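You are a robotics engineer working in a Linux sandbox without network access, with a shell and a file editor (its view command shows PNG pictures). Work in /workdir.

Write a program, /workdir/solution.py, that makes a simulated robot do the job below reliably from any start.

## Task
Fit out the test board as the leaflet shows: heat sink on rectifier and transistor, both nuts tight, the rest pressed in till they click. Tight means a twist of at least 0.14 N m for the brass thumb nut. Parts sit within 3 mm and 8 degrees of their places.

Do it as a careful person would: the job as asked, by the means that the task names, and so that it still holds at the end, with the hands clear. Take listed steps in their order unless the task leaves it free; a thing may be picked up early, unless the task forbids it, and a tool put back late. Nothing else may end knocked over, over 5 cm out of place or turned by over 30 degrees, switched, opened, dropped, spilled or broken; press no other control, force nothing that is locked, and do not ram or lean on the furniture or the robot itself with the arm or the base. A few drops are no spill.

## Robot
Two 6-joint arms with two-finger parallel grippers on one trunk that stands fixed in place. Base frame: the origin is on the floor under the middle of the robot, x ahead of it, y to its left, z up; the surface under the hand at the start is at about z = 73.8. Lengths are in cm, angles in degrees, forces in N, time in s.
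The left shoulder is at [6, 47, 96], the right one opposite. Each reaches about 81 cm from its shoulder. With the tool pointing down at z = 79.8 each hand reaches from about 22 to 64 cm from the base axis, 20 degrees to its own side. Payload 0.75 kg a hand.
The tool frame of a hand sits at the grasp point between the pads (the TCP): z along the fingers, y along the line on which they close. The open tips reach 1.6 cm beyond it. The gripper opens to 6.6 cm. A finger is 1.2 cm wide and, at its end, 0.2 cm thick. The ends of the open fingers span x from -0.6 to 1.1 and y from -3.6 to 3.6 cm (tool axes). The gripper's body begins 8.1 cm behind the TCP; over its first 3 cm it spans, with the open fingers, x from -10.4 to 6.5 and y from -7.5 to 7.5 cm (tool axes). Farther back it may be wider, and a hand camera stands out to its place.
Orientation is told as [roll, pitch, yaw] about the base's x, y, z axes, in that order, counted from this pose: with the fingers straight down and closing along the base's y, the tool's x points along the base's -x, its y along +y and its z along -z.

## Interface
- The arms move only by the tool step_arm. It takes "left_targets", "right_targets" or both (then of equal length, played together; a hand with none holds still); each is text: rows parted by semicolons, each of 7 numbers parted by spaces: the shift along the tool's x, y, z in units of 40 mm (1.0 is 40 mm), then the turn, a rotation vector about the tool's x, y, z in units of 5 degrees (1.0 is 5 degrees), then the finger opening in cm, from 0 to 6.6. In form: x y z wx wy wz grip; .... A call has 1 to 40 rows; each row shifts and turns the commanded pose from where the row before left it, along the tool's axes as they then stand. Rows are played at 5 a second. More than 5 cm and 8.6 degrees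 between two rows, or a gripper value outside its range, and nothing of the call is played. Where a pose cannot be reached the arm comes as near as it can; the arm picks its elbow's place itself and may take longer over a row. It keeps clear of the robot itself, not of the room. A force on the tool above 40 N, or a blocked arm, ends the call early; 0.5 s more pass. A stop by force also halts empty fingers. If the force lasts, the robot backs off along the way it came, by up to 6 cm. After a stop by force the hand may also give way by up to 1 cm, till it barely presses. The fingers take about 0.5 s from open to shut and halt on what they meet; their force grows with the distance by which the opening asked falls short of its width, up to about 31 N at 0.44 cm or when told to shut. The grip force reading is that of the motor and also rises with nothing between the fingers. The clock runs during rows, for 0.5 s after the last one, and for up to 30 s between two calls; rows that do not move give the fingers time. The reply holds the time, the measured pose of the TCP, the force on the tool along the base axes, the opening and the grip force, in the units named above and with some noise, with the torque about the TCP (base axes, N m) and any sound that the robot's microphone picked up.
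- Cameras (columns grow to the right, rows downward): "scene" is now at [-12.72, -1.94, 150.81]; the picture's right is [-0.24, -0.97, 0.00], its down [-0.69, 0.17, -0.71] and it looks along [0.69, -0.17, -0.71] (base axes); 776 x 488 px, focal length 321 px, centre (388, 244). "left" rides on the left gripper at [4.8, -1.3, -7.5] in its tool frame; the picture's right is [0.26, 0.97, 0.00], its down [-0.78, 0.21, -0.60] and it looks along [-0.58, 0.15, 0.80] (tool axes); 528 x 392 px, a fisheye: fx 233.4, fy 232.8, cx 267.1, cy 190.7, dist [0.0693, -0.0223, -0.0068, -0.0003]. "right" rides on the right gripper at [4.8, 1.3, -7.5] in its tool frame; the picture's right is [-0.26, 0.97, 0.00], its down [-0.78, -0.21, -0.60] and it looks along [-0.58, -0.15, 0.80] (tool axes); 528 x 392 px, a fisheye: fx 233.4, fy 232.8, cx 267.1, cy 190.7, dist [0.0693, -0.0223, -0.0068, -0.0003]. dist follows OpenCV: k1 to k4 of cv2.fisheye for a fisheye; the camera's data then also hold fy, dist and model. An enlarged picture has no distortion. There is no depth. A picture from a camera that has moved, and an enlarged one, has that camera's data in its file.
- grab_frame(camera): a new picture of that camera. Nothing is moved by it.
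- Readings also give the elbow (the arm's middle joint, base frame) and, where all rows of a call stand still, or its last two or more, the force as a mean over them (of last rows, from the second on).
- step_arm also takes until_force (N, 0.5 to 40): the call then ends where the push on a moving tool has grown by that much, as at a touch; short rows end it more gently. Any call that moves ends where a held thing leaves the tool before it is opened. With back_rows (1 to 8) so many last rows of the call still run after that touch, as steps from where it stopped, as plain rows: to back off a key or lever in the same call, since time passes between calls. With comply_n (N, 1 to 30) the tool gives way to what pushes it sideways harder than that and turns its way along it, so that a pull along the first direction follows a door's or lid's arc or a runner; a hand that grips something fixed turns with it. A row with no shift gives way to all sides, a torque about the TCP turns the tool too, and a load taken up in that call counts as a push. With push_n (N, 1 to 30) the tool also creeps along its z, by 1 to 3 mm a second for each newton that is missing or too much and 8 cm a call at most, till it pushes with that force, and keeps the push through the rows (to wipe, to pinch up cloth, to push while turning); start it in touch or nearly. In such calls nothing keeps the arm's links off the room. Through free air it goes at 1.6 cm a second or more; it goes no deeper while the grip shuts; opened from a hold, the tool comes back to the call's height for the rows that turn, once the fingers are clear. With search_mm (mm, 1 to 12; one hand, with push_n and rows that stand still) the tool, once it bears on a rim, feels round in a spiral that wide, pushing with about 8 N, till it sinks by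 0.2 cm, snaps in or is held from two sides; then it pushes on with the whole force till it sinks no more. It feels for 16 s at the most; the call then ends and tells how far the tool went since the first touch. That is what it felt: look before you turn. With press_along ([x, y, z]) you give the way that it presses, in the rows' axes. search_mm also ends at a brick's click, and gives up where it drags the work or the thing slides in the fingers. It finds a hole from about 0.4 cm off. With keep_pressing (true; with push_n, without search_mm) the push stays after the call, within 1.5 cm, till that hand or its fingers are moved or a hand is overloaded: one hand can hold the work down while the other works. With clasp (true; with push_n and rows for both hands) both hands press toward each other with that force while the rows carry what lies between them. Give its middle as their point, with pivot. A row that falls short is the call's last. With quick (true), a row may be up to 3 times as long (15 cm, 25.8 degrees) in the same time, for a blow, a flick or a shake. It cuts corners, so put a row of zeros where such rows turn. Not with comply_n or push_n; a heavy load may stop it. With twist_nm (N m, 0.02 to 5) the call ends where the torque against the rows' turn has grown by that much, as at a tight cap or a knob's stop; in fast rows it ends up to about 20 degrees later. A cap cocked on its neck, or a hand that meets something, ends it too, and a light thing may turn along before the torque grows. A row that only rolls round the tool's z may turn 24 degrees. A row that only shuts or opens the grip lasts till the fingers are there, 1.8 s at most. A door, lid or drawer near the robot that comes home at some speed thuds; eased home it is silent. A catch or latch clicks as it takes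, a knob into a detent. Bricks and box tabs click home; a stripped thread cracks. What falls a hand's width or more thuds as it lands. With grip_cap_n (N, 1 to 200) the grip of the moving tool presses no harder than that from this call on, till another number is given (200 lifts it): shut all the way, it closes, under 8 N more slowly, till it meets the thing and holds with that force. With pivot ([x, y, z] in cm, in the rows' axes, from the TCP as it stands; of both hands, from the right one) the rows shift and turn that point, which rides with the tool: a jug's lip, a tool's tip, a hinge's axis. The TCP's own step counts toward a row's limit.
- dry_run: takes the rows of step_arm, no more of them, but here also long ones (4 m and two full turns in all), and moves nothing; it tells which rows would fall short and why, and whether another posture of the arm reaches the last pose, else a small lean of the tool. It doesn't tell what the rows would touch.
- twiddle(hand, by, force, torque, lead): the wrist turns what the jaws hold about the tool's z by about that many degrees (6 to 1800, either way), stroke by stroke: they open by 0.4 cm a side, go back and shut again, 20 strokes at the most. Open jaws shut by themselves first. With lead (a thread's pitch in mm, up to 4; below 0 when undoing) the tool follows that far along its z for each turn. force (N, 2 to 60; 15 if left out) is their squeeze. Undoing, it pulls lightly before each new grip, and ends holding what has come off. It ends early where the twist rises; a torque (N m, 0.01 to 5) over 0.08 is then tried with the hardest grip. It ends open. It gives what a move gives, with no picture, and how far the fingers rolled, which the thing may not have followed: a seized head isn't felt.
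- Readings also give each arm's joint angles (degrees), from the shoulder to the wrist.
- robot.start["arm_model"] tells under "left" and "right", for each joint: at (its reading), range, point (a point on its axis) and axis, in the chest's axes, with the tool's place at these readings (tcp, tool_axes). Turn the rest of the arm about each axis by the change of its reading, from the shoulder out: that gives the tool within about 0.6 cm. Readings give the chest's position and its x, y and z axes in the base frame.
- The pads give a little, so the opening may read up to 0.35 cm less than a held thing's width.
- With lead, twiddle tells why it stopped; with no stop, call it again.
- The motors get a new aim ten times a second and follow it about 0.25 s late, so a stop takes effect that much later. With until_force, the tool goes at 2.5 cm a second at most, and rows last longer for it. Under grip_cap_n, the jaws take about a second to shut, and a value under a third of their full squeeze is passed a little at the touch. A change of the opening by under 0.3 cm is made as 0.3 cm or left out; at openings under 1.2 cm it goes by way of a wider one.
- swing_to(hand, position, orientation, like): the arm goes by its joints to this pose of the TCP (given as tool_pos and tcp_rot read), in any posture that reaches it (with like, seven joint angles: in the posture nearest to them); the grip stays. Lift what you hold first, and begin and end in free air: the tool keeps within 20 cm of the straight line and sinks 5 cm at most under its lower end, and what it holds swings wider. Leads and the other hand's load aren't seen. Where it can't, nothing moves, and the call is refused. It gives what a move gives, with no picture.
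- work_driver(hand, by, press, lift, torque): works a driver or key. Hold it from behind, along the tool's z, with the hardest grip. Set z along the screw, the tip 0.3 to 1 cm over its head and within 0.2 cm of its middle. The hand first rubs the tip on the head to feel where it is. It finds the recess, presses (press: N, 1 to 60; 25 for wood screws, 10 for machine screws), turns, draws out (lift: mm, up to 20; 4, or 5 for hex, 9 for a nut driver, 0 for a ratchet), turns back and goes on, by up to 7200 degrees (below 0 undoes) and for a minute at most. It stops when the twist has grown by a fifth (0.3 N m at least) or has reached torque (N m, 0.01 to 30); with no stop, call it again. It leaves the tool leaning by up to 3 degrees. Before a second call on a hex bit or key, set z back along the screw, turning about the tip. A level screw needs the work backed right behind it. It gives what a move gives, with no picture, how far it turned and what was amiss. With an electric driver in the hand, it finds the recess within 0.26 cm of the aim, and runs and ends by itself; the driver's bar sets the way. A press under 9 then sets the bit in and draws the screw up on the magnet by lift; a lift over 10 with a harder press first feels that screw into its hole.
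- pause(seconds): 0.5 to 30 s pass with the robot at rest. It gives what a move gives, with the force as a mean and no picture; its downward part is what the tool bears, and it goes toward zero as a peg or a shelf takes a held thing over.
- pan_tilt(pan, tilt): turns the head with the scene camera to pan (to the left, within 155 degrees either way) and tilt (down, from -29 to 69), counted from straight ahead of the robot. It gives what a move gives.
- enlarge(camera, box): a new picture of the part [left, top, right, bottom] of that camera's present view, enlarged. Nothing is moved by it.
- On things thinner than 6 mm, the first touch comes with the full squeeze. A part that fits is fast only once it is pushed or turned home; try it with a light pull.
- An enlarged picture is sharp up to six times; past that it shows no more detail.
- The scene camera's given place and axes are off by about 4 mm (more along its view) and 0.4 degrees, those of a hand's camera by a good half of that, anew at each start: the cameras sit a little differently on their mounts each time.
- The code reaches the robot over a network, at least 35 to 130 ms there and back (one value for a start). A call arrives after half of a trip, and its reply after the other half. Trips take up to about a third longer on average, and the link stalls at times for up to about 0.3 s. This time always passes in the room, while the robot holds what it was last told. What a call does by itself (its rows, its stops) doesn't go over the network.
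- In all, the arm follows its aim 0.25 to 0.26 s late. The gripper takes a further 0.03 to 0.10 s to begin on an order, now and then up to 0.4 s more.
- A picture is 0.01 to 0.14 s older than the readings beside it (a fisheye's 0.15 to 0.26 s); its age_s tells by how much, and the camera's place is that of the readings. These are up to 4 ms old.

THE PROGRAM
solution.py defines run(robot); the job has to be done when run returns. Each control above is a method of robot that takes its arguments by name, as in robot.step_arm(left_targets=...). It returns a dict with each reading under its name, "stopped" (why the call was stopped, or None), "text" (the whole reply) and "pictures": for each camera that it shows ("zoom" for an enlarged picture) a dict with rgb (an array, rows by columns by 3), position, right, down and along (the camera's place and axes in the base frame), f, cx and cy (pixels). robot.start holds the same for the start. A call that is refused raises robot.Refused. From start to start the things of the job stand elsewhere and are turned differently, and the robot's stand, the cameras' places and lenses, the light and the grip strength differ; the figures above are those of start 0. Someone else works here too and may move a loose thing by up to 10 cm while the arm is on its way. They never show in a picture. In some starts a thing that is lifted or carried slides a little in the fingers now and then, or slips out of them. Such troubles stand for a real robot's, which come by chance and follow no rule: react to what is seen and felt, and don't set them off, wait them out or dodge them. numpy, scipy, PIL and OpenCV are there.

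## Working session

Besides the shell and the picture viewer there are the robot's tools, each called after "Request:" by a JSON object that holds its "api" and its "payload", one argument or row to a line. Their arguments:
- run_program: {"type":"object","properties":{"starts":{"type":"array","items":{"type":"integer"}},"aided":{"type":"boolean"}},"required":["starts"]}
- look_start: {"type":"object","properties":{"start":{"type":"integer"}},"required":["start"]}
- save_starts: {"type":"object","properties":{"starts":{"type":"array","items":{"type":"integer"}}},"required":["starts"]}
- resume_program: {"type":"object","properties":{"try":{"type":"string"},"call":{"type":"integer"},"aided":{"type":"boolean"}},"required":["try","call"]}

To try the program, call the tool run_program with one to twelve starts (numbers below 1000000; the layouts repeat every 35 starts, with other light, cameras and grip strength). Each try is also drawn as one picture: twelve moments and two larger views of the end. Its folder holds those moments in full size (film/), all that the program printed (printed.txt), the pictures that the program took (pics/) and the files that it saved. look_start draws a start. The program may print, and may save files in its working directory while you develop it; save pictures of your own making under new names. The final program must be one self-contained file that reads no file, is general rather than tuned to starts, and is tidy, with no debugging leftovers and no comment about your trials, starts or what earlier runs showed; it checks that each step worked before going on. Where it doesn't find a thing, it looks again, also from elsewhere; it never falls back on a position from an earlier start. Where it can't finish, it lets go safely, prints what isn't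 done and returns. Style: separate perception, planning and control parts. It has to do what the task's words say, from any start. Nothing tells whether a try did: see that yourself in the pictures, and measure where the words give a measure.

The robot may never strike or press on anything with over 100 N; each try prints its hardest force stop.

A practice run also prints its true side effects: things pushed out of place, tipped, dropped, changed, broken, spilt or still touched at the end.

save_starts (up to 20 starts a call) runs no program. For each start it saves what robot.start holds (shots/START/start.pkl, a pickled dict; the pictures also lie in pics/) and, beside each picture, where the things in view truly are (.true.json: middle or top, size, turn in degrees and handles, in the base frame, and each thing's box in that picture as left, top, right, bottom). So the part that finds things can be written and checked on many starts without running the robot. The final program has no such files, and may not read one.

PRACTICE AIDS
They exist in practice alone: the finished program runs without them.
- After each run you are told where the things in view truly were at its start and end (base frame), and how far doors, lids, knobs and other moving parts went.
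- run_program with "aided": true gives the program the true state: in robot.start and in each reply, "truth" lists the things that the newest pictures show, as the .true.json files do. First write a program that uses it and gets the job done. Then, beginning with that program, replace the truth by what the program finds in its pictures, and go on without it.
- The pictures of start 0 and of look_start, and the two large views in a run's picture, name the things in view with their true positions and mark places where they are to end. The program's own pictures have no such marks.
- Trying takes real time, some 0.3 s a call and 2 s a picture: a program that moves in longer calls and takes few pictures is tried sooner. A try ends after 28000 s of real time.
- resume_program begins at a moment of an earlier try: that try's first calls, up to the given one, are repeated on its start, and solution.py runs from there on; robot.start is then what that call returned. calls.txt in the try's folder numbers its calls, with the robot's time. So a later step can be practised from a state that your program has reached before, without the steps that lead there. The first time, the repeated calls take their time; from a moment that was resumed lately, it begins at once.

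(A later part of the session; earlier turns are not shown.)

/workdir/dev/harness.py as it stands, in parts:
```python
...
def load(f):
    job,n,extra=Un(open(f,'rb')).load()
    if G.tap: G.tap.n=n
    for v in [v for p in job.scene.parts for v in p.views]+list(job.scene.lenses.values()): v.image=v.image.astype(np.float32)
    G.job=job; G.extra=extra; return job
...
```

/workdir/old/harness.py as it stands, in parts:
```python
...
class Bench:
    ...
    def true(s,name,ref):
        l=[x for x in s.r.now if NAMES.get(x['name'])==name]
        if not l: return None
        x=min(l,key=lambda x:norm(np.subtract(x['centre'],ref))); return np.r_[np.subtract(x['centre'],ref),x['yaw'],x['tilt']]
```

View /workdir/pics/e1.png

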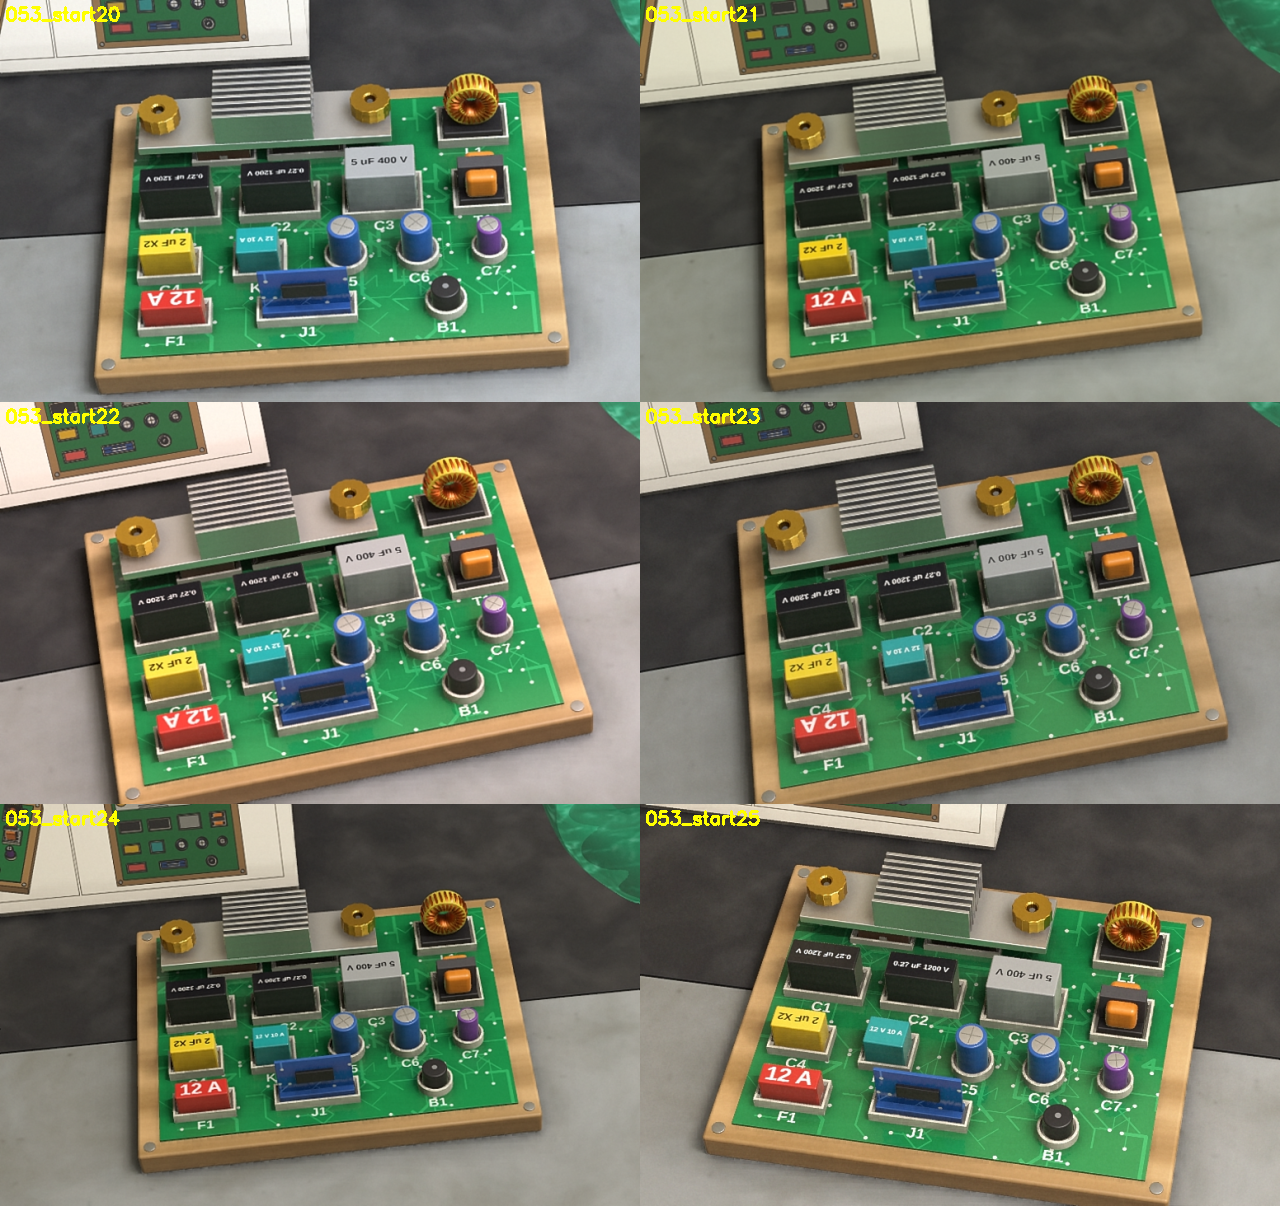

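View /workdir/pics/e2.png

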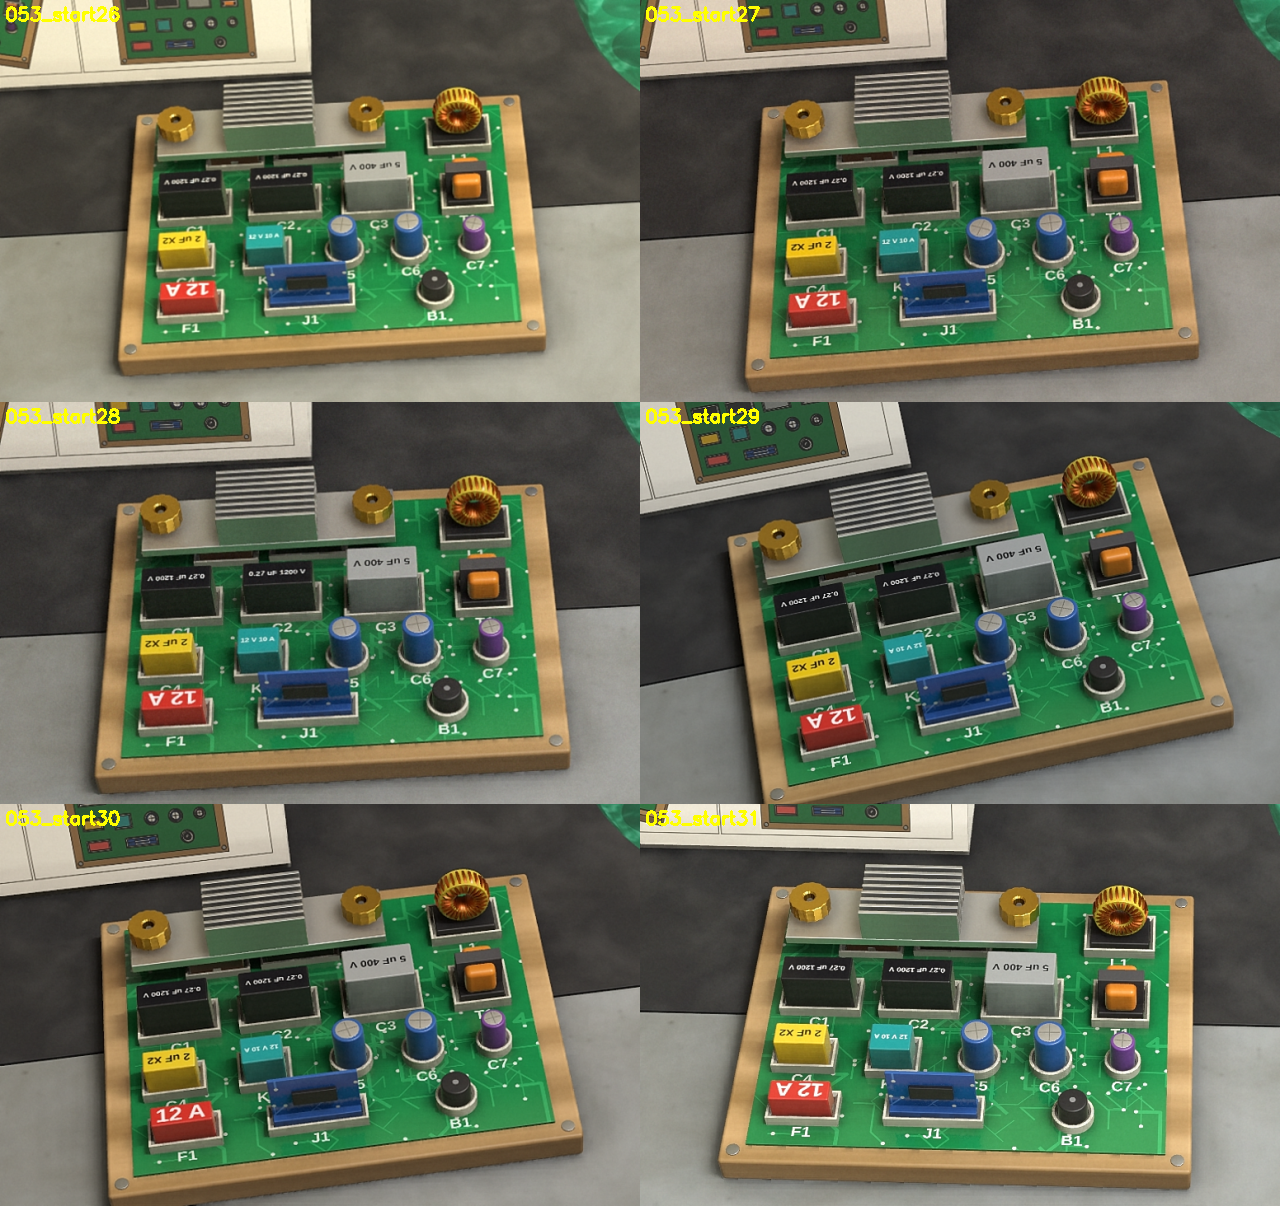

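```bash
cd /workdir && ls; ls pics | head -50; ls shots | head -40; python - <<'EOF'
import json,glob
f=sorted(glob.glob('/workdir/shots/*/pics/*scene.true.json')+glob.glob('/workdir/shots/*/*scene*.true.json'))[0]
print(f)
d=json.load(open(f))
for t in (d if isinstance(d,list) else d.get('things',d)):
    print(json.dumps(t)[:330])
EOF
```

```text
__pycache__
dev
final.py
old
pics
runs
shots
solution.py
src
src_040
src_042
src_044
src_045
src_047
src_050
src_053
start0
e1.png
e2.png
leaf.png
m.png
m2.png
ov0.png
ov1.png
p0.png
p1.png
p2.png
0
1
10
11
12
13
14
15
16
17
18
19
2
3
4
5
6
7
8
9
/workdir/shots/0/pics/000_scene.true.json
{"name": "bridge rectifier", "centre": [44.8, -14.9, 74.4], "size": [2.8, 2.8, 1.2], "yaw": 29.0, "tilt": 0, "foot_top_z": [73.8, 75.0], "box": [378, 279, 391, 292]}
{"name": "power transistor", "centre": [54.3, 32.8, 74.4], "size": [3.6, 2.4, 1.2], "yaw": -159.0, "tilt": 0, "foot_top_z": [73.8, 75.0], "box": [214, 284, 227, 298]}
{"name": "long heat sink", "centre": [40.2, 7.7, 75.0], "size": [13.4, 3.6, 2.5], "yaw": -81.0, "tilt": 0, "foot_top_z": [73.8, 76.3], "box": [284, 301, 335, 328]}
{"name": "choke coil", "centre": [53.7, -29.8, 74.7], "size": [3.2, 2.0, 3.8], "yaw": -70.0, "tilt": 95, "foot_top_z": [73.5, 75.9], "box": [415, 247, 428, 260]}
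{"name": "black box capacitor", "centre": [35.3, -25.6, 74.6], "size": [3.6, 1.6, 2.6], "yaw": -30.0, "tilt": 90, "foot_top_z": [73.8, 75.4], "box": [423, 296, 435, 311]}
{"name": "black box capacitor", "centre": [39.4, 25.9, 74.6], "size": [3.6, 1.6, 2.6], "yaw": 79.0, "tilt": 90, "foot_top_z": [73.8, 75.4], "box": [232, 323, 249, 335]}
{"name": "grey box capacitor", "centre": [34.1, -6.9, 74.9], "size": [3.6, 2.2, 3.0], "yaw": -103.0, "tilt": 90, "foot_top_z": [73.8, 76.0], "box": [358, 313, 372, 327]}
{"name": "small transformer", "centre": [50.1, -11.3, 75.1], "size": [2.4, 2.2, 2.6], "yaw": 130.0, "tilt": 0, "foot_top_z": [73.8, 76.4], "box": [364, 267, 375, 279]}
{"name": "yellow box capacitor", "centre": [38.9, 20.2, 74.4], "size": [2.6, 1.3, 2.1], "yaw": -89.0, "tilt": 90, "foot_top_z": [73.8, 75.1], "box": [257, 321, 269, 332]}
{"name": "plug-in relay", "centre": [36.8, -13.6, 74.8], "size": [2.1, 1.7, 2.0], "yaw": -180.0, "tilt": 0, "foot_top_z": [73.8, 75.8], "box": [383, 302, 391, 313]}
{"name": "blue can capacitor", "centre": [44.4, 21.4, 74.6], "size": [1.6, 1.6, 2.6], "yaw": 177.0, "tilt": 90, "foot_top_z": [73.8, 75.4], "box": [255, 305, 262, 316]}
{"name": "blue can capacitor", "centre": [43.4, -27.0, 74.6], "size": [1.6, 1.6, 2.6], "yaw": 176.0, "tilt": 90, "foot_top_z": [73.8, 75.4], "box": [421, 276, 429, 286]}
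{"name": "purple can capacitor", "centre": [48.6, 22.2, 74.4], "size": [1.3, 1.3, 2.1], "yaw": 43.0, "tilt": 90, "foot_top_z": [73.8, 75.1], "box": [253, 296, 261, 303]}
{"name": "fuse carrier", "centre": [37.7, -33.3, 74.3], "size": [3.0, 1.2, 1.8], "yaw": 17.0, "tilt": 101, "foot_top_z": [73.5, 75.2], "box": [446, 287, 457, 298]}
{"name": "control card", "centre": [46.1, -34.1, 74.0], "size": [4.4, 1.0, 3.4], "yaw": 10.0, "tilt": 106, "foot_top_z": [73.1, 75.0], "box": [435, 266, 451, 278]}
{"name": "round buzzer", "centre": [44.9, -23.2, 74.5], "size": [1.5, 1.5, 1.5], "yaw": -141.0, "tilt": 0, "foot_top_z": [73.8, 75.3], "box": [409, 276, 414, 283]}
```

View /workdir/pics/leaf.png

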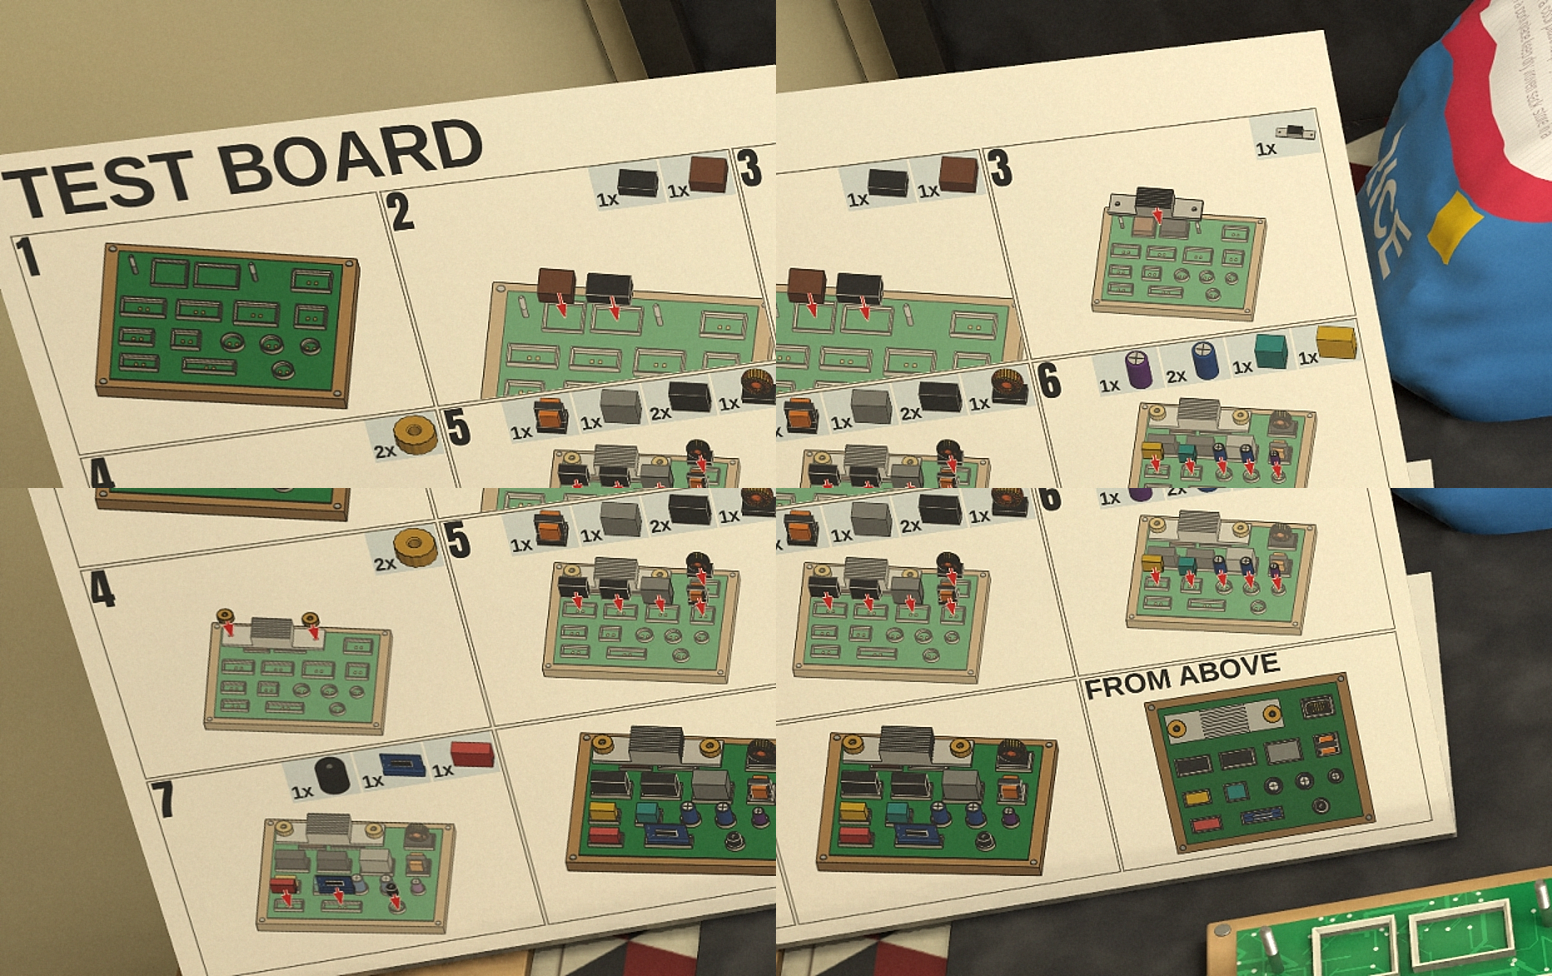

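```bash
cd /workdir && grep -n -i "leaflet\|half turn\|either way\|symmetr" solution.py | head -20; sed -n 1,30p solution.py
```

```text
370:# What the leaflet shows: the number of the step, the kind of part, its place on the board, and how it is fixed.
372:LEAFLET = (
447:PLACES = list(itertools.starmap(Place, LEAFLET))
1362:        """The kinds of those parts that the leaflet asks for and that aren't known to be anywhere."""
2636:    """Works through the leaflet, and gets over mishaps by looking again and trying anew."""
2744:        """Does the next thing that the leaflet asks for; at the end, looks whether all is still in place."""
"""Fits out the test board: finds the parts, plans grasps and regrasps, and builds it step by step.

Lengths are in cm and angles in degrees unless a name says otherwise; poses are 4x4 matrices.
"""
import contextlib
import copy
import itertools
import math
import re

import cv2
import numpy as np
from scipy.spatial import ConvexHull
from scipy.spatial.transform import Rotation

# =============================================================================================
# Geometry
# =============================================================================================

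UP = np.array([0.0, 0.0, 1.0])


def turn(axis, angle):
    """Rotation matrix about 'x', 'y' or 'z'."""
    c, s = math.cos(math.radians(angle)), math.sin(math.radians(angle))
    if axis == "x":
        return np.array([[1, 0, 0], [0, c, -s], [0, s, c]])
    if axis == "y":
        return np.array([[c, 0, s], [0, 1, 0], [-s, 0, c]])
    return np.array([[c, -s, 0], [s, c, 0], [0, 0, 1]])
```

Request:
{"api": "run_program", "payload": {
  "starts": [32,33,34,1052,1089,1126,1163,1200,1237,1274,1311,1348]
}}

```text
start 32: the program ran to its end; ended at 2357 s after 914 calls; force stops 0; side effects: green bag was pushed out of place; picture: runs/054_start32/film.png
truly, at the start (base frame, cm): bridge rectifier middle [40.6, -19.3, 74.4], turned -95.0 degrees; power transistor middle [40.5, 19.5, 74.4], turned -172.0 degrees; long heat sink middle [26.5, -1.3, 75.0], turned -91.0 degrees; choke coil middle [30.5, -27.2, 74.7], turned -23.0 degrees; black box capacitor middle [36.9, -33.8, 74.6], turned 66.0 degrees; black box capacitor middle [32.1, 2.7, 74.6], turned -79.0 degrees; grey box capacitor middle [34.5, -42.8, 74.9], turned 72.0 degrees; small transformer middle [34.1, -20.3, 75.1], turned 27.0 degrees; yellow box capacitor middle [26.9, 19.7, 74.4], turned -57.0 degrees; plug-in relay middle [41.7, -35.3, 74.8], turned 111.0 degrees; blue can capacitor middle [33.8, 7.7, 74.6], turned 115.0 degrees; blue can capacitor middle [26.2, -33.0, 74.6], turned -112.0 degrees; purple can capacitor middle [30.4, -11.3, 74.4], turned -178.0 degrees; fuse carrier middle [46.5, -37.7, 74.1], turned 72.0 degrees; control card middle [25.2, -20.9, 74.2], turned -85.0 degrees; round buzzer middle [44.9, -47.0, 74.2], turned -146.0 degrees
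truly, at the end (base frame, cm): bridge rectifier middle [49.3, 0.6, 76.2], turned -90.0 degrees; power transistor middle [49.3, -3.8, 76.1], turned 90.0 degrees; long heat sink middle [49.4, -1.7, 78.0], turned 90.0 degrees; choke coil middle [49.3, -12.8, 77.5], turned 90.0 degrees; black box capacitor middle [44.5, -2.4, 76.9], turned 90.0 degrees; black box capacitor middle [44.5, 2.8, 76.9], turned 90.0 degrees; grey box capacitor middle [44.5, -7.8, 77.1], turned 90.0 degrees; small transformer middle [44.5, -13.0, 76.9], turned -90.0 degrees; yellow box capacitor middle [40.5, 3.2, 76.6], turned 90.0 degrees; plug-in relay middle [40.5, -1.4, 76.6], turned -90.0 degrees; blue can capacitor middle [40.5, -5.8, 76.9], turned 139.0 degrees; blue can capacitor middle [40.5, -9.5, 76.9], turned 138.0 degrees; purple can capacitor middle [40.5, -13.2, 76.6], turned 142.0 degrees; fuse carrier middle [37.1, 2.8, 76.5], turned 90.0 degrees; control card middle [38.9, -3.0, 77.3], turned 133.0 degrees; round buzzer middle [37.1, -10.8, 76.3], turned -97.0 degrees
Trouble: the fuse carrier has slipped
The board is fitted out.

start 33: the program ran to its end; ended at 2591 s after 981 calls; force stops 0; side effects: none; picture: runs/054_start33/film.png
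truly, at the start (base frame, cm): bridge rectifier middle [43.7, -23.4, 74.4], turned 7.0 degrees; power transistor middle [46.1, 20.8, 74.4], turned -31.0 degrees; long heat sink middle [40.8, 5.0, 75.0], turned -80.0 degrees; choke coil middle [39.9, -29.3, 74.7], turned -103.0 degrees; black box capacitor middle [49.9, -44.5, 74.3], turned 85.0 degrees; black box capacitor middle [36.0, 25.2, 74.6], turned 92.0 degrees; grey box capacitor middle [55.3, -39.6, 74.8], turned 108.0 degrees; small transformer middle [38.9, -37.5, 75.1], turned -85.0 degrees; yellow box capacitor middle [33.5, 8.0, 74.4], turned -79.0 degrees; plug-in relay middle [41.6, -12.9, 74.8], turned 32.0 degrees; blue can capacitor middle [52.6, 14.4, 74.6], turned 62.0 degrees; blue can capacitor middle [47.0, -32.4, 74.6], turned 12.0 degrees; purple can capacitor middle [40.1, 14.9, 74.4], turned 24.0 degrees; fuse carrier middle [35.6, -11.5, 74.4], turned 71.0 degrees; control card middle [53.2, -18.3, 74.2], turned -146.0 degrees; round buzzer middle [36.8, -18.6, 74.5], turned 167.0 degrees
truly, at the end (base frame, cm): bridge rectifier middle [59.3, 5.6, 76.2], turned 90.0 degrees; power transistor middle [59.3, 1.2, 76.2], turned 90.0 degrees; long heat sink middle [59.4, 3.2, 78.0], turned -90.0 degrees; choke coil middle [59.3, -7.8, 77.5], turned 90.0 degrees; black box capacitor middle [54.5, 2.6, 76.9], turned 90.0 degrees; black box capacitor middle [54.5, 7.8, 76.9], turned 90.0 degrees; grey box capacitor middle [54.5, -2.8, 77.1], turned 90.0 degrees; small transformer middle [54.5, -8.0, 76.9], turned 90.0 degrees; yellow box capacitor middle [50.5, 8.2, 76.6], turned 90.0 degrees; plug-in relay middle [50.5, 3.6, 76.6], turned 90.0 degrees; blue can capacitor middle [50.5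, -0.8, 76.9], turned 117.0 degrees; blue can capacitor middle [50.5, -4.5, 76.9], turned 173.0 degrees; purple can capacitor middle [50.5, -8.2, 76.6], turned 139.0 degrees; fuse carrier middle [47.1, 7.8, 76.5], turned -90.0 degrees; control card middle [47.1, 1.2, 77.3], turned 90.0 degrees; round buzzer middle [47.1, -5.8, 76.3], turned -83.0 degrees
The board is fitted out.

start 34: the program ran to its end; ended at 2575 s after 957 calls; force stops 0; side effects: none; picture: runs/054_start34/film.png
truly, at the start (base frame, cm): bridge rectifier middle [49.7, -16.0, 74.4], turned 7.0 degrees; power transistor middle [36.5, 25.9, 74.4], turned 7.0 degrees; long heat sink middle [38.3, 2.2, 75.0], turned 68.0 degrees; choke coil middle [43.5, -14.5, 74.7], turned 92.0 degrees; black box capacitor middle [46.2, -44.4, 74.3], turned -99.0 degrees; black box capacitor middle [41.8, 19.3, 74.6], turned 155.0 degrees; grey box capacitor middle [53.1, -35.9, 74.9], turned 149.0 degrees; small transformer middle [39.0, -21.7, 75.1], turned -67.0 degrees; yellow box capacitor middle [48.6, 24.9, 74.4], turned 55.0 degrees; plug-in relay middle [51.1, -24.7, 74.8], turned 141.0 degrees; blue can capacitor middle [36.1, 14.3, 74.6], turned -54.0 degrees; blue can capacitor middle [45.3, -41.5, 74.3], turned 112.0 degrees; purple can capacitor middle [33.9, 18.9, 74.4], turned -25.0 degrees; fuse carrier middle [33.7, -36.5, 74.4], turned -140.0 degrees; control card middle [36.0, -15.2, 74.2], turned -7.0 degrees; round buzzer middle [45.7, -20.8, 74.5], turned 39.0 degrees
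truly, at the end (base frame, cm): bridge rectifier middle [59.3, 5.6, 76.2], turned 0.0 degrees; power transistor middle [59.3, 1.2, 76.2], turned 90.0 degrees; long heat sink middle [59.3, 3.2, 78.0], turned 90.0 degrees; choke coil middle [59.3, -7.8, 77.5], turned 90.0 degrees; black box capacitor middle [54.5, 2.6, 76.9], turned 91.0 degrees; black box capacitor middle [54.5, 7.8, 76.9], turned 90.0 degrees; grey box capacitor middle [54.5, -2.8, 77.1], turned 90.0 degrees; small transformer middle [54.5, -8.0, 76.9], turned 90.0 degrees; yellow box capacitor middle [50.5, 8.2, 76.6], turned 91.0 degrees; plug-in relay middle [50.5, 3.6, 76.6], turned -90.0 degrees; blue can capacitor middle [50.5, -0.8, 76.9], turned 138.0 degrees; blue can capacitor middle [50.5, -4.5, 76.9], turned -57.0 degrees; purple can capacitor middle [50.5, -8.2, 76.6], turned -175.0 degrees; fuse carrier middle [47.1, 7.8, 76.5], turned -90.0 degrees; control card middle [47.1, 1.2, 77.3], turned 90.0 degrees; round buzzer middle [47.1, -5.8, 76.3], turned 16.0 degrees
Trouble: the rectifier isn't seen in its place
Trouble: the fingers closed to 0.0 cm on the rectifier
The board is fitted out.

start 1052: the program ran to its end; ended at 3411 s after 1360 calls; force stops 0; side effects: none; picture: runs/054_start1052/film.png
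truly, at the start (base frame, cm): bridge rectifier middle [53.3, -15.2, 74.4], turned -22.0 degrees; power transistor middle [56.1, 18.7, 74.4], turned 55.0 degrees; long heat sink middle [43.4, 1.7, 75.0], turned -92.0 degrees; choke coil middle [46.9, -29.6, 74.7], turned 81.0 degrees; black box capacitor middle [45.0, -9.3, 74.6], turned -147.0 degrees; black box capacitor middle [50.1, 19.1, 74.6], turned -174.0 degrees; grey box capacitor middle [39.4, -20.2, 74.9], turned 69.0 degrees; small transformer middle [55.8, -40.9, 74.8], turned 51.0 degrees; yellow box capacitor middle [47.7, 12.7, 74.4], turned 16.0 degrees; plug-in relay middle [62.1, -18.6, 74.8], turned -44.0 degrees; blue can capacitor middle [44.8, 19.9, 74.6], turned 113.0 degrees; blue can capacitor middle [51.5, -46.6, 74.3], turned -150.0 degrees; purple can capacitor middle [44.9, 25.1, 74.4], turned 133.0 degrees; fuse carrier middle [44.0, -37.8, 74.4], turned 123.0 degrees; control card middle [48.6, -22.4, 74.2], turned -1.0 degrees; round buzzer middle [56.5, -33.5, 74.5], turned 24.0 degrees
truly, at the end (base frame, cm): bridge rectifier middle [64.3, 5.6, 76.2], turned 90.0 degrees; power transistor middle [64.3, 1.2, 76.1], turned 90.0 degrees; long heat sink middle [64.3, 3.2, 78.0], turned -90.0 degrees; choke coil middle [64.3, -7.8, 77.5], turned 90.0 degrees; black box capacitor middle [59.5, 2.6, 76.9], turned 90.0 degrees; black box capacitor middle [59.5, 7.8, 76.9], turned 91.0 degrees; grey box capacitor middle [59.5, -2.8, 77.1], turned 90.0 degrees; small transformer middle [59.5, -8.0, 76.9], turned 90.0 degrees; yellow box capacitor middle [55.5, 8.2, 76.6], turned 90.0 degrees; plug-in relay middle [55.5, 3.6, 76.6], turned 90.0 degrees; blue can capacitor middle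 [55.5, -0.8, 76.9], turned 155.0 degrees; blue can capacitor middle [55.5, -4.5, 76.9], turned -168.0 degrees; purple can capacitor middle [55.5, -8.2, 76.6], turned 147.0 degrees; fuse carrier middle [52.1, 7.8, 76.5], turned -90.0 degrees; control card middle [52.1, 1.2, 77.3], turned 90.0 degrees; round buzzer middle [52.1, -5.8, 76.3], turned 112.0 degrees
Trouble: the fingers closed to 3.6 cm on the transistor
The board is fitted out.

start 1089: the program ran to its end; ended at 3236 s after 1368 calls; force stops 0; side effects: none; picture: runs/054_start1089/film.png
truly, at the start (base frame, cm): bridge rectifier middle [53.4, -21.8, 74.4], turned -138.0 degrees; power transistor middle [49.4, 30.9, 74.4], turned -62.0 degrees; long heat sink middle [41.6, 2.1, 75.0], turned -85.0 degrees; choke coil middle [54.6, -28.5, 74.7], turned -17.0 degrees; black box capacitor middle [39.8, -32.4, 74.6], turned 48.0 degrees; black box capacitor middle [42.5, 32.8, 74.6], turned 69.0 degrees; grey box capacitor middle [49.8, -15.2, 74.9], turned 178.0 degrees; small transformer middle [54.8, -34.6, 74.8], turned 165.0 degrees; yellow box capacitor middle [37.2, 11.9, 74.4], turned 26.0 degrees; plug-in relay middle [40.9, -12.7, 74.8], turned -96.0 degrees; blue can capacitor middle [40.6, -8.8, 74.6], turned -110.0 degrees; blue can capacitor middle [35.6, -7.0, 74.6], turned 52.0 degrees; purple can capacitor middle [38.1, 27.2, 74.4], turned -14.0 degrees; fuse carrier middle [45.0, -22.5, 74.4], turned -170.0 degrees; control card middle [46.0, -33.7, 74.1], turned 108.0 degrees; round buzzer middle [44.6, -10.0, 74.5], turned -96.0 degrees
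truly, at the end (base frame, cm): bridge rectifier middle [59.3, 10.6, 76.2], turned -180.0 degrees; power transistor middle [59.3, 6.2, 76.1], turned -90.0 degrees; long heat sink middle [59.4, 8.3, 78.0], turned -90.0 degrees; choke coil middle [59.3, -2.8, 77.5], turned 90.0 degrees; black box capacitor middle [54.5, 7.6, 76.9], turned 90.0 degrees; black box capacitor middle [54.5, 12.8, 76.9], turned 90.0 degrees; grey box capacitor middle [54.5, 2.2, 77.1], turned 90.0 degrees; small transformer middle [54.5, -3.0, 76.9], turned 91.0 degrees; yellow box capacitor middle [50.5, 13.2, 76.6], turned 90.0 degrees; plug-in relay middle [50.5, 8.6, 76.6], turned 90.0 degrees; blue can capacitor middle [50.5, 0.5, 76.9], turned -155.0 degrees; blue can capacitor middle [50.5, 4.2, 76.9], turned -159.0 degrees; purple can capacitor middle [50.5, -3.2, 76.6], turned 117.0 degrees; fuse carrier middle [47.1, 12.8, 76.5], turned 90.0 degrees; control card middle [47.1, 6.2, 77.3], turned 90.0 degrees; round buzzer middle [47.1, -0.8, 76.3], turned -95.0 degrees
Trouble: the rectifier isn't where it was seen
Trouble: the relay didn't go into its place
The board is fitted out.

start 1126: the program ran to its end; ended at 2729 s after 1074 calls; force stops 0; side effects: none; picture: runs/054_start1126/film.png
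truly, at the start (base frame, cm): bridge rectifier middle [38.6, -25.3, 74.4], turned -2.0 degrees; power transistor middle [49.9, 29.3, 74.4], turned -48.0 degrees; long heat sink middle [39.6, 4.4, 75.0], turned -73.0 degrees; choke coil middle [52.1, -32.7, 74.7], turned 106.0 degrees; black box capacitor middle [44.1, -21.4, 74.6], turned 152.0 degrees; black box capacitor middle [33.8, 22.7, 74.6], turned -45.0 degrees; grey box capacitor middle [37.1, -10.0, 74.9], turned -160.0 degrees; small transformer middle [43.6, -10.8, 75.1], turned -86.0 degrees; yellow box capacitor middle [40.5, 15.3, 74.4], turned -149.0 degrees; plug-in relay middle [42.5, -5.6, 74.8], turned 37.0 degrees; blue can capacitor middle [43.8, 27.7, 74.6], turned 139.0 degrees; blue can capacitor middle [40.0, -39.8, 74.3], turned 131.0 degrees; purple can capacitor middle [48.8, 17.9, 74.4], turned -92.0 degrees; fuse carrier middle [33.6, -20.3, 74.4], turned -44.0 degrees; control card middle [57.2, -17.0, 74.2], turned 77.0 degrees; round buzzer middle [54.7, -39.2, 74.2], turned 23.0 degrees
truly, at the end (base frame, cm): bridge rectifier middle [59.3, 10.6, 76.2], turned 0.0 degrees; power transistor middle [59.3, 6.2, 76.2], turned 90.0 degrees; long heat sink middle [59.4, 8.2, 78.0], turned -90.0 degrees; choke coil middle [59.3, -2.8, 77.5], turned 90.0 degrees; black box capacitor middle [54.5, 7.6, 76.9], turned 90.0 degrees; black box capacitor middle [54.5, 12.8, 76.9], turned 90.0 degrees; grey box capacitor middle [54.5, 2.2, 77.1], turned 90.0 degrees; small transformer middle [54.5, -3.0, 76.9], turned -90.0 degrees; yellow box capacitor middle [50.5, 13.2, 76.6], turned 90.0 degrees; plug-in relay middle [50.5, 8.6, 76.6], turned 90.0 degrees; blue can capacitor middle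 [50.5, 4.2, 76.9], turned -176.0 degrees; blue can capacitor middle [50.5, 0.5, 76.9], turned -166.0 degrees; purple can capacitor middle [50.5, -3.2, 76.6], turned 142.0 degrees; fuse carrier middle [47.1, 12.8, 76.5], turned 90.0 degrees; control card middle [47.1, 6.2, 77.3], turned -90.0 degrees; round buzzer middle [47.1, -0.8, 76.3], turned -89.0 degrees
Trouble: the control card isn't seen in its place
The board is fitted out.

start 1163: the program ran to its end; ended at 3278 s after 1357 calls; force stops 0; side effects: none; picture: runs/054_start1163/film.png
truly, at the start (base frame, cm): bridge rectifier middle [57.7, -44.1, 74.3], turned 108.0 degrees; power transistor middle [39.1, 2.9, 74.4], turned 175.0 degrees; long heat sink middle [47.0, -7.7, 75.0], turned -91.0 degrees; choke coil middle [50.7, -20.7, 74.7], turned 126.0 degrees; black box capacitor middle [44.1, -34.8, 74.6], turned -10.0 degrees; black box capacitor middle [55.9, 9.6, 74.6], turned 116.0 degrees; grey box capacitor middle [43.4, -27.8, 74.9], turned 162.0 degrees; small transformer middle [43.4, -41.7, 75.1], turned 52.0 degrees; yellow box capacitor middle [55.9, 22.9, 74.4], turned 141.0 degrees; plug-in relay middle [43.6, -17.9, 74.8], turned 51.0 degrees; blue can capacitor middle [46.7, 3.0, 74.6], turned 60.0 degrees; blue can capacitor middle [49.5, -26.8, 74.6], turned -91.0 degrees; purple can capacitor middle [47.2, 14.0, 74.4], turned 85.0 degrees; fuse carrier middle [48.1, -39.6, 74.4], turned 92.0 degrees; control card middle [54.7, -32.2, 74.2], turned -26.0 degrees; round buzzer middle [55.9, -20.8, 74.5], turned -122.0 degrees
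truly, at the end (base frame, cm): bridge rectifier middle [64.3, 0.6, 76.2], turned 90.0 degrees; power transistor middle [64.3, -3.8, 76.1], turned 90.0 degrees; long heat sink middle [64.4, -1.8, 78.0], turned -90.0 degrees; choke coil middle [64.3, -12.8, 77.5], turned 90.0 degrees; black box capacitor middle [59.5, -2.4, 76.9], turned 90.0 degrees; black box capacitor middle [59.5, 2.8, 76.9], turned 91.0 degrees; grey box capacitor middle [59.5, -7.8, 77.1], turned 90.0 degrees; small transformer middle [59.5, -13.0, 76.9], turned 90.0 degrees; yellow box capacitor middle [55.5, 3.2, 76.6], turned 91.0 degrees; plug-in relay middle [55.5, -1.4, 76.6], turned 90.0 degrees; blue can capacitor middle [55.5, -5.8, 76.9], turned 169.0 degrees; blue can capacitor middle [55.5, -9.5, 76.9], turned 172.0 degrees; purple can capacitor middle [55.5, -13.2, 76.6], turned 130.0 degrees; fuse carrier middle [52.1, 2.8, 76.5], turned 91.0 degrees; control card middle [52.1, -3.8, 77.3], turned 90.0 degrees; round buzzer middle [52.1, -10.8, 76.3], turned -143.0 degrees
Trouble: the transistor isn't seen in its place
Trouble: the fingers closed to 0.0 cm on the transistor
Trouble: the fingers don't find the nut on its stud
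Trouble: the left arm stopped: stopped in row 3 (left hand): the held thing left the tool; the commanded pose is now the measured one
Trouble: the left arm stopped: stopped in row 3 (left hand): the held thing left the tool; the commanded pose is now the measured one
A stroke on the nut ended early: the left arm stopped: stopped in row 6 (left hand): the held thing left the tool; the commanded pose is now the measured one
A stroke on the nut ended early: the left arm stopped: stopped in row 4 (left hand): the held thing left the tool; the commanded pose is now the measured one
Trouble: the right arm stopped: stopped in row 5 (right hand): the held thing left the tool; the commanded pose is now the measured one
The board is fitted out.

start 1200: the program ran to its end; ended at 2054 s after 818 calls; force stops 0; side effects: none; picture: runs/054_start1200/film.png
truly, at the start (base frame, cm): bridge rectifier middle [37.7, -32.9, 74.4], turned -106.0 degrees; power transistor middle [32.8, 9.8, 74.4], turned -112.0 degrees; long heat sink middle [30.7, -6.1, 75.0], turned -95.0 degrees; choke coil middle [30.4, -29.7, 74.7], turned 67.0 degrees; black box capacitor middle [27.0, -46.1, 74.3], turned -9.0 degrees; black box capacitor middle [30.7, 20.5, 74.6], turned 66.0 degrees; grey box capacitor middle [44.6, -36.2, 74.9], turned 117.0 degrees; small transformer middle [39.1, -21.6, 75.1], turned -99.0 degrees; yellow box capacitor middle [27.8, 13.1, 74.4], turned 73.0 degrees; plug-in relay middle [25.9, -35.9, 74.8], turned 162.0 degrees; blue can capacitor middle [40.6, 10.1, 74.6], turned 150.0 degrees; blue can capacitor middle [42.2, -51.0, 74.3], turned 50.0 degrees; purple can capacitor middle [40.5, 19.5, 74.4], turned -3.0 degrees; fuse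 carrier middle [38.7, -42.1, 74.4], turned -166.0 degrees; control card middle [29.6, -19.4, 74.2], turned -168.0 degrees; round buzzer middle [29.8, -38.1, 74.5], turned 124.0 degrees
truly, at the end (base frame, cm): bridge rectifier middle [49.3, 0.6, 76.2], turned 0.0 degrees; power transistor middle [49.3, -3.8, 76.2], turned -90.0 degrees; long heat sink middle [49.3, -1.8, 78.0], turned 91.0 degrees; choke coil middle [49.3, -12.8, 77.5], turned 90.0 degrees; black box capacitor middle [44.5, -2.4, 76.9], turned 90.0 degrees; black box capacitor middle [44.5, 2.8, 76.9], turned 90.0 degrees; grey box capacitor middle [44.5, -7.8, 77.1], turned 90.0 degrees; small transformer middle [44.5, -13.0, 76.9], turned 91.0 degrees; yellow box capacitor middle [40.5, 3.2, 76.6], turned 90.0 degrees; plug-in relay middle [40.5, -1.4, 76.6], turned 91.0 degrees; blue can capacitor middle [40.5, -5.8, 76.9], turned 77.0 degrees; blue can capacitor middle [40.5, -9.5, 76.9], turned -174.0 degrees; purple can capacitor middle [40.5, -13.2, 76.6], turned 146.0 degrees; fuse carrier middle [37.1, 2.8, 76.5], turned 90.0 degrees; control card middle [37.1, -3.8, 77.3], turned 90.0 degrees; round buzzer middle [37.1, -10.8, 76.3], turned -55.0 degrees
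The board is fitted out.

start 1237: the program ran to its end; ended at 2373 s after 923 calls; force stops 0; side effects: none; picture: runs/054_start1237/film.png
truly, at the start (base frame, cm): bridge rectifier middle [41.0, -14.9, 74.4], turned -172.0 degrees; power transistor middle [36.7, 22.9, 74.4], turned -176.0 degrees; long heat sink middle [35.8, 0.9, 75.0], turned -96.0 degrees; choke coil middle [30.0, -19.1, 74.7], turned 130.0 degrees; black box capacitor middle [46.1, -17.2, 74.6], turned 75.0 degrees; black box capacitor middle [34.7, 12.2, 74.6], turned 34.0 degrees; grey box capacitor middle [36.2, -39.1, 74.8], turned -62.0 degrees; small transformer middle [50.6, -27.1, 75.1], turned -9.0 degrees; yellow box capacitor middle [42.9, 24.3, 74.4], turned 131.0 degrees; plug-in relay middle [51.1, -37.4, 74.5], turned -105.0 degrees; blue can capacitor middle [51.6, 27.5, 74.3], turned -61.0 degrees; blue can capacitor middle [28.7, -14.6, 74.6], turned -37.0 degrees; purple can capacitor middle [43.8, 18.7, 74.4], turned 45.0 degrees; fuse carrier middle [45.6, -37.8, 74.4], turned 145.0 degrees; control card middle [37.0, -27.9, 74.2], turned -178.0 degrees; round buzzer middle [38.0, -23.6, 74.5], turned -42.0 degrees
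truly, at the end (base frame, cm): bridge rectifier middle [54.3, 5.6, 76.2], turned -90.0 degrees; power transistor middle [54.3, 1.2, 76.1], turned -90.0 degrees; long heat sink middle [54.4, 3.3, 78.0], turned -90.0 degrees; choke coil middle [54.3, -7.8, 77.5], turned 90.0 degrees; black box capacitor middle [49.5, 2.6, 76.9], turned 90.0 degrees; black box capacitor middle [49.5, 7.8, 76.9], turned 90.0 degrees; grey box capacitor middle [49.5, -2.8, 77.1], turned 90.0 degrees; small transformer middle [49.5, -8.0, 76.9], turned -90.0 degrees; yellow box capacitor middle [45.5, 8.2, 76.6], turned 90.0 degrees; plug-in relay middle [45.5, 3.6, 76.6], turned 90.0 degrees; blue can capacitor middle [45.5, -0.8, 76.9], turned 150.0 degrees; blue can capacitor middle [45.5, -4.5, 76.9], turned 161.0 degrees; purple can capacitor middle [45.5, -8.2, 76.6], turned 142.0 degrees; fuse carrier middle [42.1, 7.8, 76.5], turned 90.0 degrees; control card middle [42.1, 1.2, 77.3], turned 90.0 degrees; round buzzer middle [42.1, -5.8, 76.3], turned 97.0 degrees
The board is fitted out.

start 1274: the program ran to its end; ended at 2141 s after 843 calls; force stops 0; side effects: none; picture: runs/054_start1274/film.png
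truly, at the start (base frame, cm): bridge rectifier middle [28.7, -30.6, 74.4], turned 1.0 degrees; power transistor middle [39.7, 23.4, 74.4], turned -58.0 degrees; long heat sink middle [29.3, -8.2, 75.0], turned -107.0 degrees; choke coil middle [41.0, -36.5, 74.7], turned -5.0 degrees; black box capacitor middle [36.7, -14.9, 74.6], turned 19.0 degrees; black box capacitor middle [24.0, 24.5, 74.6], turned -116.0 degrees; grey box capacitor middle [34.9, -29.0, 74.9], turned 171.0 degrees; small transformer middle [30.4, -21.1, 75.1], turned 116.0 degrees; yellow box capacitor middle [36.0, 17.7, 74.4], turned 108.0 degrees; plug-in relay middle [28.2, -45.4, 74.5], turned 35.0 degrees; blue can capacitor middle [31.1, 26.3, 74.6], turned 51.0 degrees; blue can capacitor middle [43.7, -19.3, 74.6], turned -171.0 degrees; purple can capacitor middle [32.0, 13.7, 74.4], turned 118.0 degrees; fuse carrier middle [46.6, -41.6, 74.1], turned -107.0 degrees; control card middle [35.7, -46.5, 73.9], turned -59.0 degrees; round buzzer middle [35.2, -24.6, 74.5], turned 2.0 degrees
truly, at the end (base frame, cm): bridge rectifier middle [49.3, 5.6, 76.2], turned 180.0 degrees; power transistor middle [49.3, 1.2, 76.1], turned 90.0 degrees; long heat sink middle [49.4, 3.2, 78.0], turned -90.0 degrees; choke coil middle [49.3, -7.8, 77.5], turned 89.0 degrees; black box capacitor middle [44.5, 2.6, 76.9], turned 90.0 degrees; black box capacitor middle [44.5, 7.8, 76.9], turned 90.0 degrees; grey box capacitor middle [44.5, -2.8, 77.1], turned 90.0 degrees; small transformer middle [44.5, -8.0, 76.9], turned -90.0 degrees; yellow box capacitor middle [40.5, 8.2, 76.6], turned 90.0 degrees; plug-in relay middle [40.5, 3.6, 76.6], turned -91.0 degrees; blue can capacitor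 middle [40.5, -0.8, 76.9], turned 158.0 degrees; blue can capacitor middle [40.5, -4.5, 76.9], turned 155.0 degrees; purple can capacitor middle [40.5, -8.2, 76.6], turned 137.0 degrees; fuse carrier middle [37.1, 7.8, 76.5], turned 90.0 degrees; control card middle [37.1, 1.2, 77.3], turned 90.0 degrees; round buzzer middle [37.1, -5.8, 76.3], turned -61.0 degrees
The board is fitted out.

start 1311: the program ran to its end; ended at 4304 s after 1030 calls; force stops 2, the hardest at 46 N; side effects: none; picture: runs/054_start1311/film.png
truly, at the start (base frame, cm): bridge rectifier middle [34.7, 1.3, 74.4], turned 116.0 degrees; power transistor middle [34.9, 40.1, 74.4], turned 58.0 degrees; long heat sink middle [30.8, 22.5, 75.0], turned 79.0 degrees; choke coil middle [38.7, -24.2, 74.5], turned -157.0 degrees; black box capacitor middle [30.1, -7.9, 74.6], turned 89.0 degrees; black box capacitor middle [34.8, 33.4, 74.6], turned 63.0 degrees; grey box capacitor middle [32.1, -13.9, 74.9], turned -57.0 degrees; small transformer middle [46.6, 1.8, 75.1], turned 170.0 degrees; yellow box capacitor middle [42.1, 30.0, 74.4], turned -111.0 degrees; plug-in relay middle [44.1, -28.6, 74.5], turned 84.0 degrees; blue can capacitor middle [35.0, 11.0, 74.6], turned 165.0 degrees; blue can capacitor middle [39.5, -6.6, 74.6], turned -2.0 degrees; purple can capacitor middle [36.7, 25.4, 74.4], turned 114.0 degrees; fuse carrier middle [45.1, -14.4, 74.4], turned 1.0 degrees; control card middle [46.1, -2.6, 74.2], turned -14.0 degrees; round buzzer middle [31.9, -28.8, 74.2], turned 37.0 degrees
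truly, at the end (base frame, cm): bridge rectifier middle [54.3, 20.6, 76.2], turned 90.0 degrees; power transistor middle [54.3, 16.2, 76.2], turned -90.0 degrees; long heat sink middle [40.1, 17.2, 77.1], turned 19.0 degrees; choke coil middle [38.7, -24.2, 74.5], turned -157.0 degrees; black box capacitor middle [30.1, -7.9, 74.6], turned 89.0 degrees; black box capacitor middle [34.8, 33.4, 74.6], turned 63.0 degrees; grey box capacitor middle [32.1, -13.9, 74.9], turned -57.0 degrees; small transformer middle [46.6, 1.8, 75.1], turned 170.0 degrees; yellow box capacitor middle [42.1, 30.0, 74.4], turned -111.0 degrees; plug-in relay middle [44.1, -28.6, 74.5], turned 84.0 degrees; blue can capacitor middle [35.0, 11.0, 74.6], turned 165.0 degrees; blue can capacitor middle [39.5, -6.6, 74.6], turned -2.0 degrees; purple can capacitor middle [36.7, 25.4, 74.4], turned 114.0 degrees; fuse carrier middle [45.1, -14.4, 74.4], turned 1.0 degrees; control card middle [46.1, -2.6, 74.2], turned -14.0 degrees; round buzzer middle [31.9, -28.8, 74.2], turned 37.0 degrees
Trouble: the left arm stopped: stopped in row 19 (left hand): the held thing left the tool; the commanded pose is now the measured one
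Trouble: no heat sink is found
Trouble: no heat sink is found
Trouble: no heat sink is found
Trouble: the heat sink isn't where it was seen
Trouble: no heat sink is found
Trouble: no heat sink is found
Trouble: no heat sink is found
Trouble: no heat sink is found
Trouble: the left arm stopped: stopped in row 6 (left hand): the force on the tool passed its limit at 46 N (the readings are from after the stop); the commanded pose is now the measured one
Trouble: no heat sink is found
Trouble: the left arm stopped: stopped in row 7 (left hand): the force on the tool passed its limit at 42 N (the readings are from after the stop); the commanded pose is now the measured one
Trouble: no heat sink is found
Trouble: no heat sink is found
Trouble: no heat sink is found
Not done: heat sink not in place, nut not in place, nut not in place, choke not in place, transformer not in place, grey capacitor not in place, black capacitor not in place, black capacitor not in place, purple can not in place, blue can not in place, blue can not in place, relay not in place, yellow capacitor not in place, buzzer not in place, control card not in place, fuse carrier not in place, nuts not tight

start 1348: the program ran to its end; ended at 2321 s after 931 calls; force stops 0; side effects: none; picture: runs/054_start1348/film.png
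truly, at the start (base frame, cm): bridge rectifier middle [43.4, -15.8, 74.4], turned 149.0 degrees; power transistor middle [45.4, 38.5, 74.4], turned 118.0 degrees; long heat sink middle [35.5, 20.2, 75.0], turned -82.0 degrees; choke coil middle [33.4, -18.3, 74.7], turned -89.0 degrees; black box capacitor middle [43.8, -32.0, 74.3], turned 83.0 degrees; black box capacitor middle [33.9, 32.3, 74.6], turned -156.0 degrees; grey box capacitor middle [30.0, -28.4, 74.6], turned -41.0 degrees; small transformer middle [38.1, -10.8, 75.1], turned -95.0 degrees; yellow box capacitor middle [33.6, 1.9, 74.4], turned 71.0 degrees; plug-in relay middle [51.3, -24.5, 74.5], turned -13.0 degrees; blue can capacitor middle [31.2, 38.9, 74.6], turned 80.0 degrees; blue can capacitor middle [37.1, -26.7, 74.3], turned 127.0 degrees; purple can capacitor middle [29.6, 18.2, 74.4], turned 66.0 degrees; fuse carrier middle [45.2, 1.5, 74.4], turned 89.0 degrees; control card middle [41.6, -5.7, 74.2], turned 20.0 degrees; round buzzer middle [49.5, -15.2, 74.5], turned -135.0 degrees
truly, at the end (base frame, cm): bridge rectifier middle [54.3, 20.6, 76.2], turned -180.0 degrees; power transistor middle [54.3, 16.2, 76.1], turned 90.0 degrees; long heat sink middle [54.3, 18.2, 78.0], turned 91.0 degrees; choke coil middle [54.3, 7.2, 77.5], turned 90.0 degrees; black box capacitor middle [49.5, 17.6, 76.9], turned 90.0 degrees; black box capacitor middle [49.5, 22.8, 76.9], turned 90.0 degrees; grey box capacitor middle [49.5, 12.2, 77.1], turned 90.0 degrees; small transformer middle [49.5, 7.0, 76.8], turned -90.0 degrees; yellow box capacitor middle [45.5, 23.2, 76.6], turned 90.0 degrees; plug-in relay middle [45.5, 18.6, 76.6], turned -90.0 degrees; blue can capacitor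 middle [45.5, 14.2, 76.9], turned 88.0 degrees; blue can capacitor middle [45.5, 10.5, 76.9], turned -104.0 degrees; purple can capacitor middle [45.5, 6.8, 76.6], turned -115.0 degrees; fuse carrier middle [42.1, 22.8, 76.5], turned 90.0 degrees; control card middle [42.1, 16.2, 77.3], turned -90.0 degrees; round buzzer middle [42.1, 9.2, 76.3], turned -84.0 degrees
Trouble: the nut isn't where it was seen
The board is fitted out.
```

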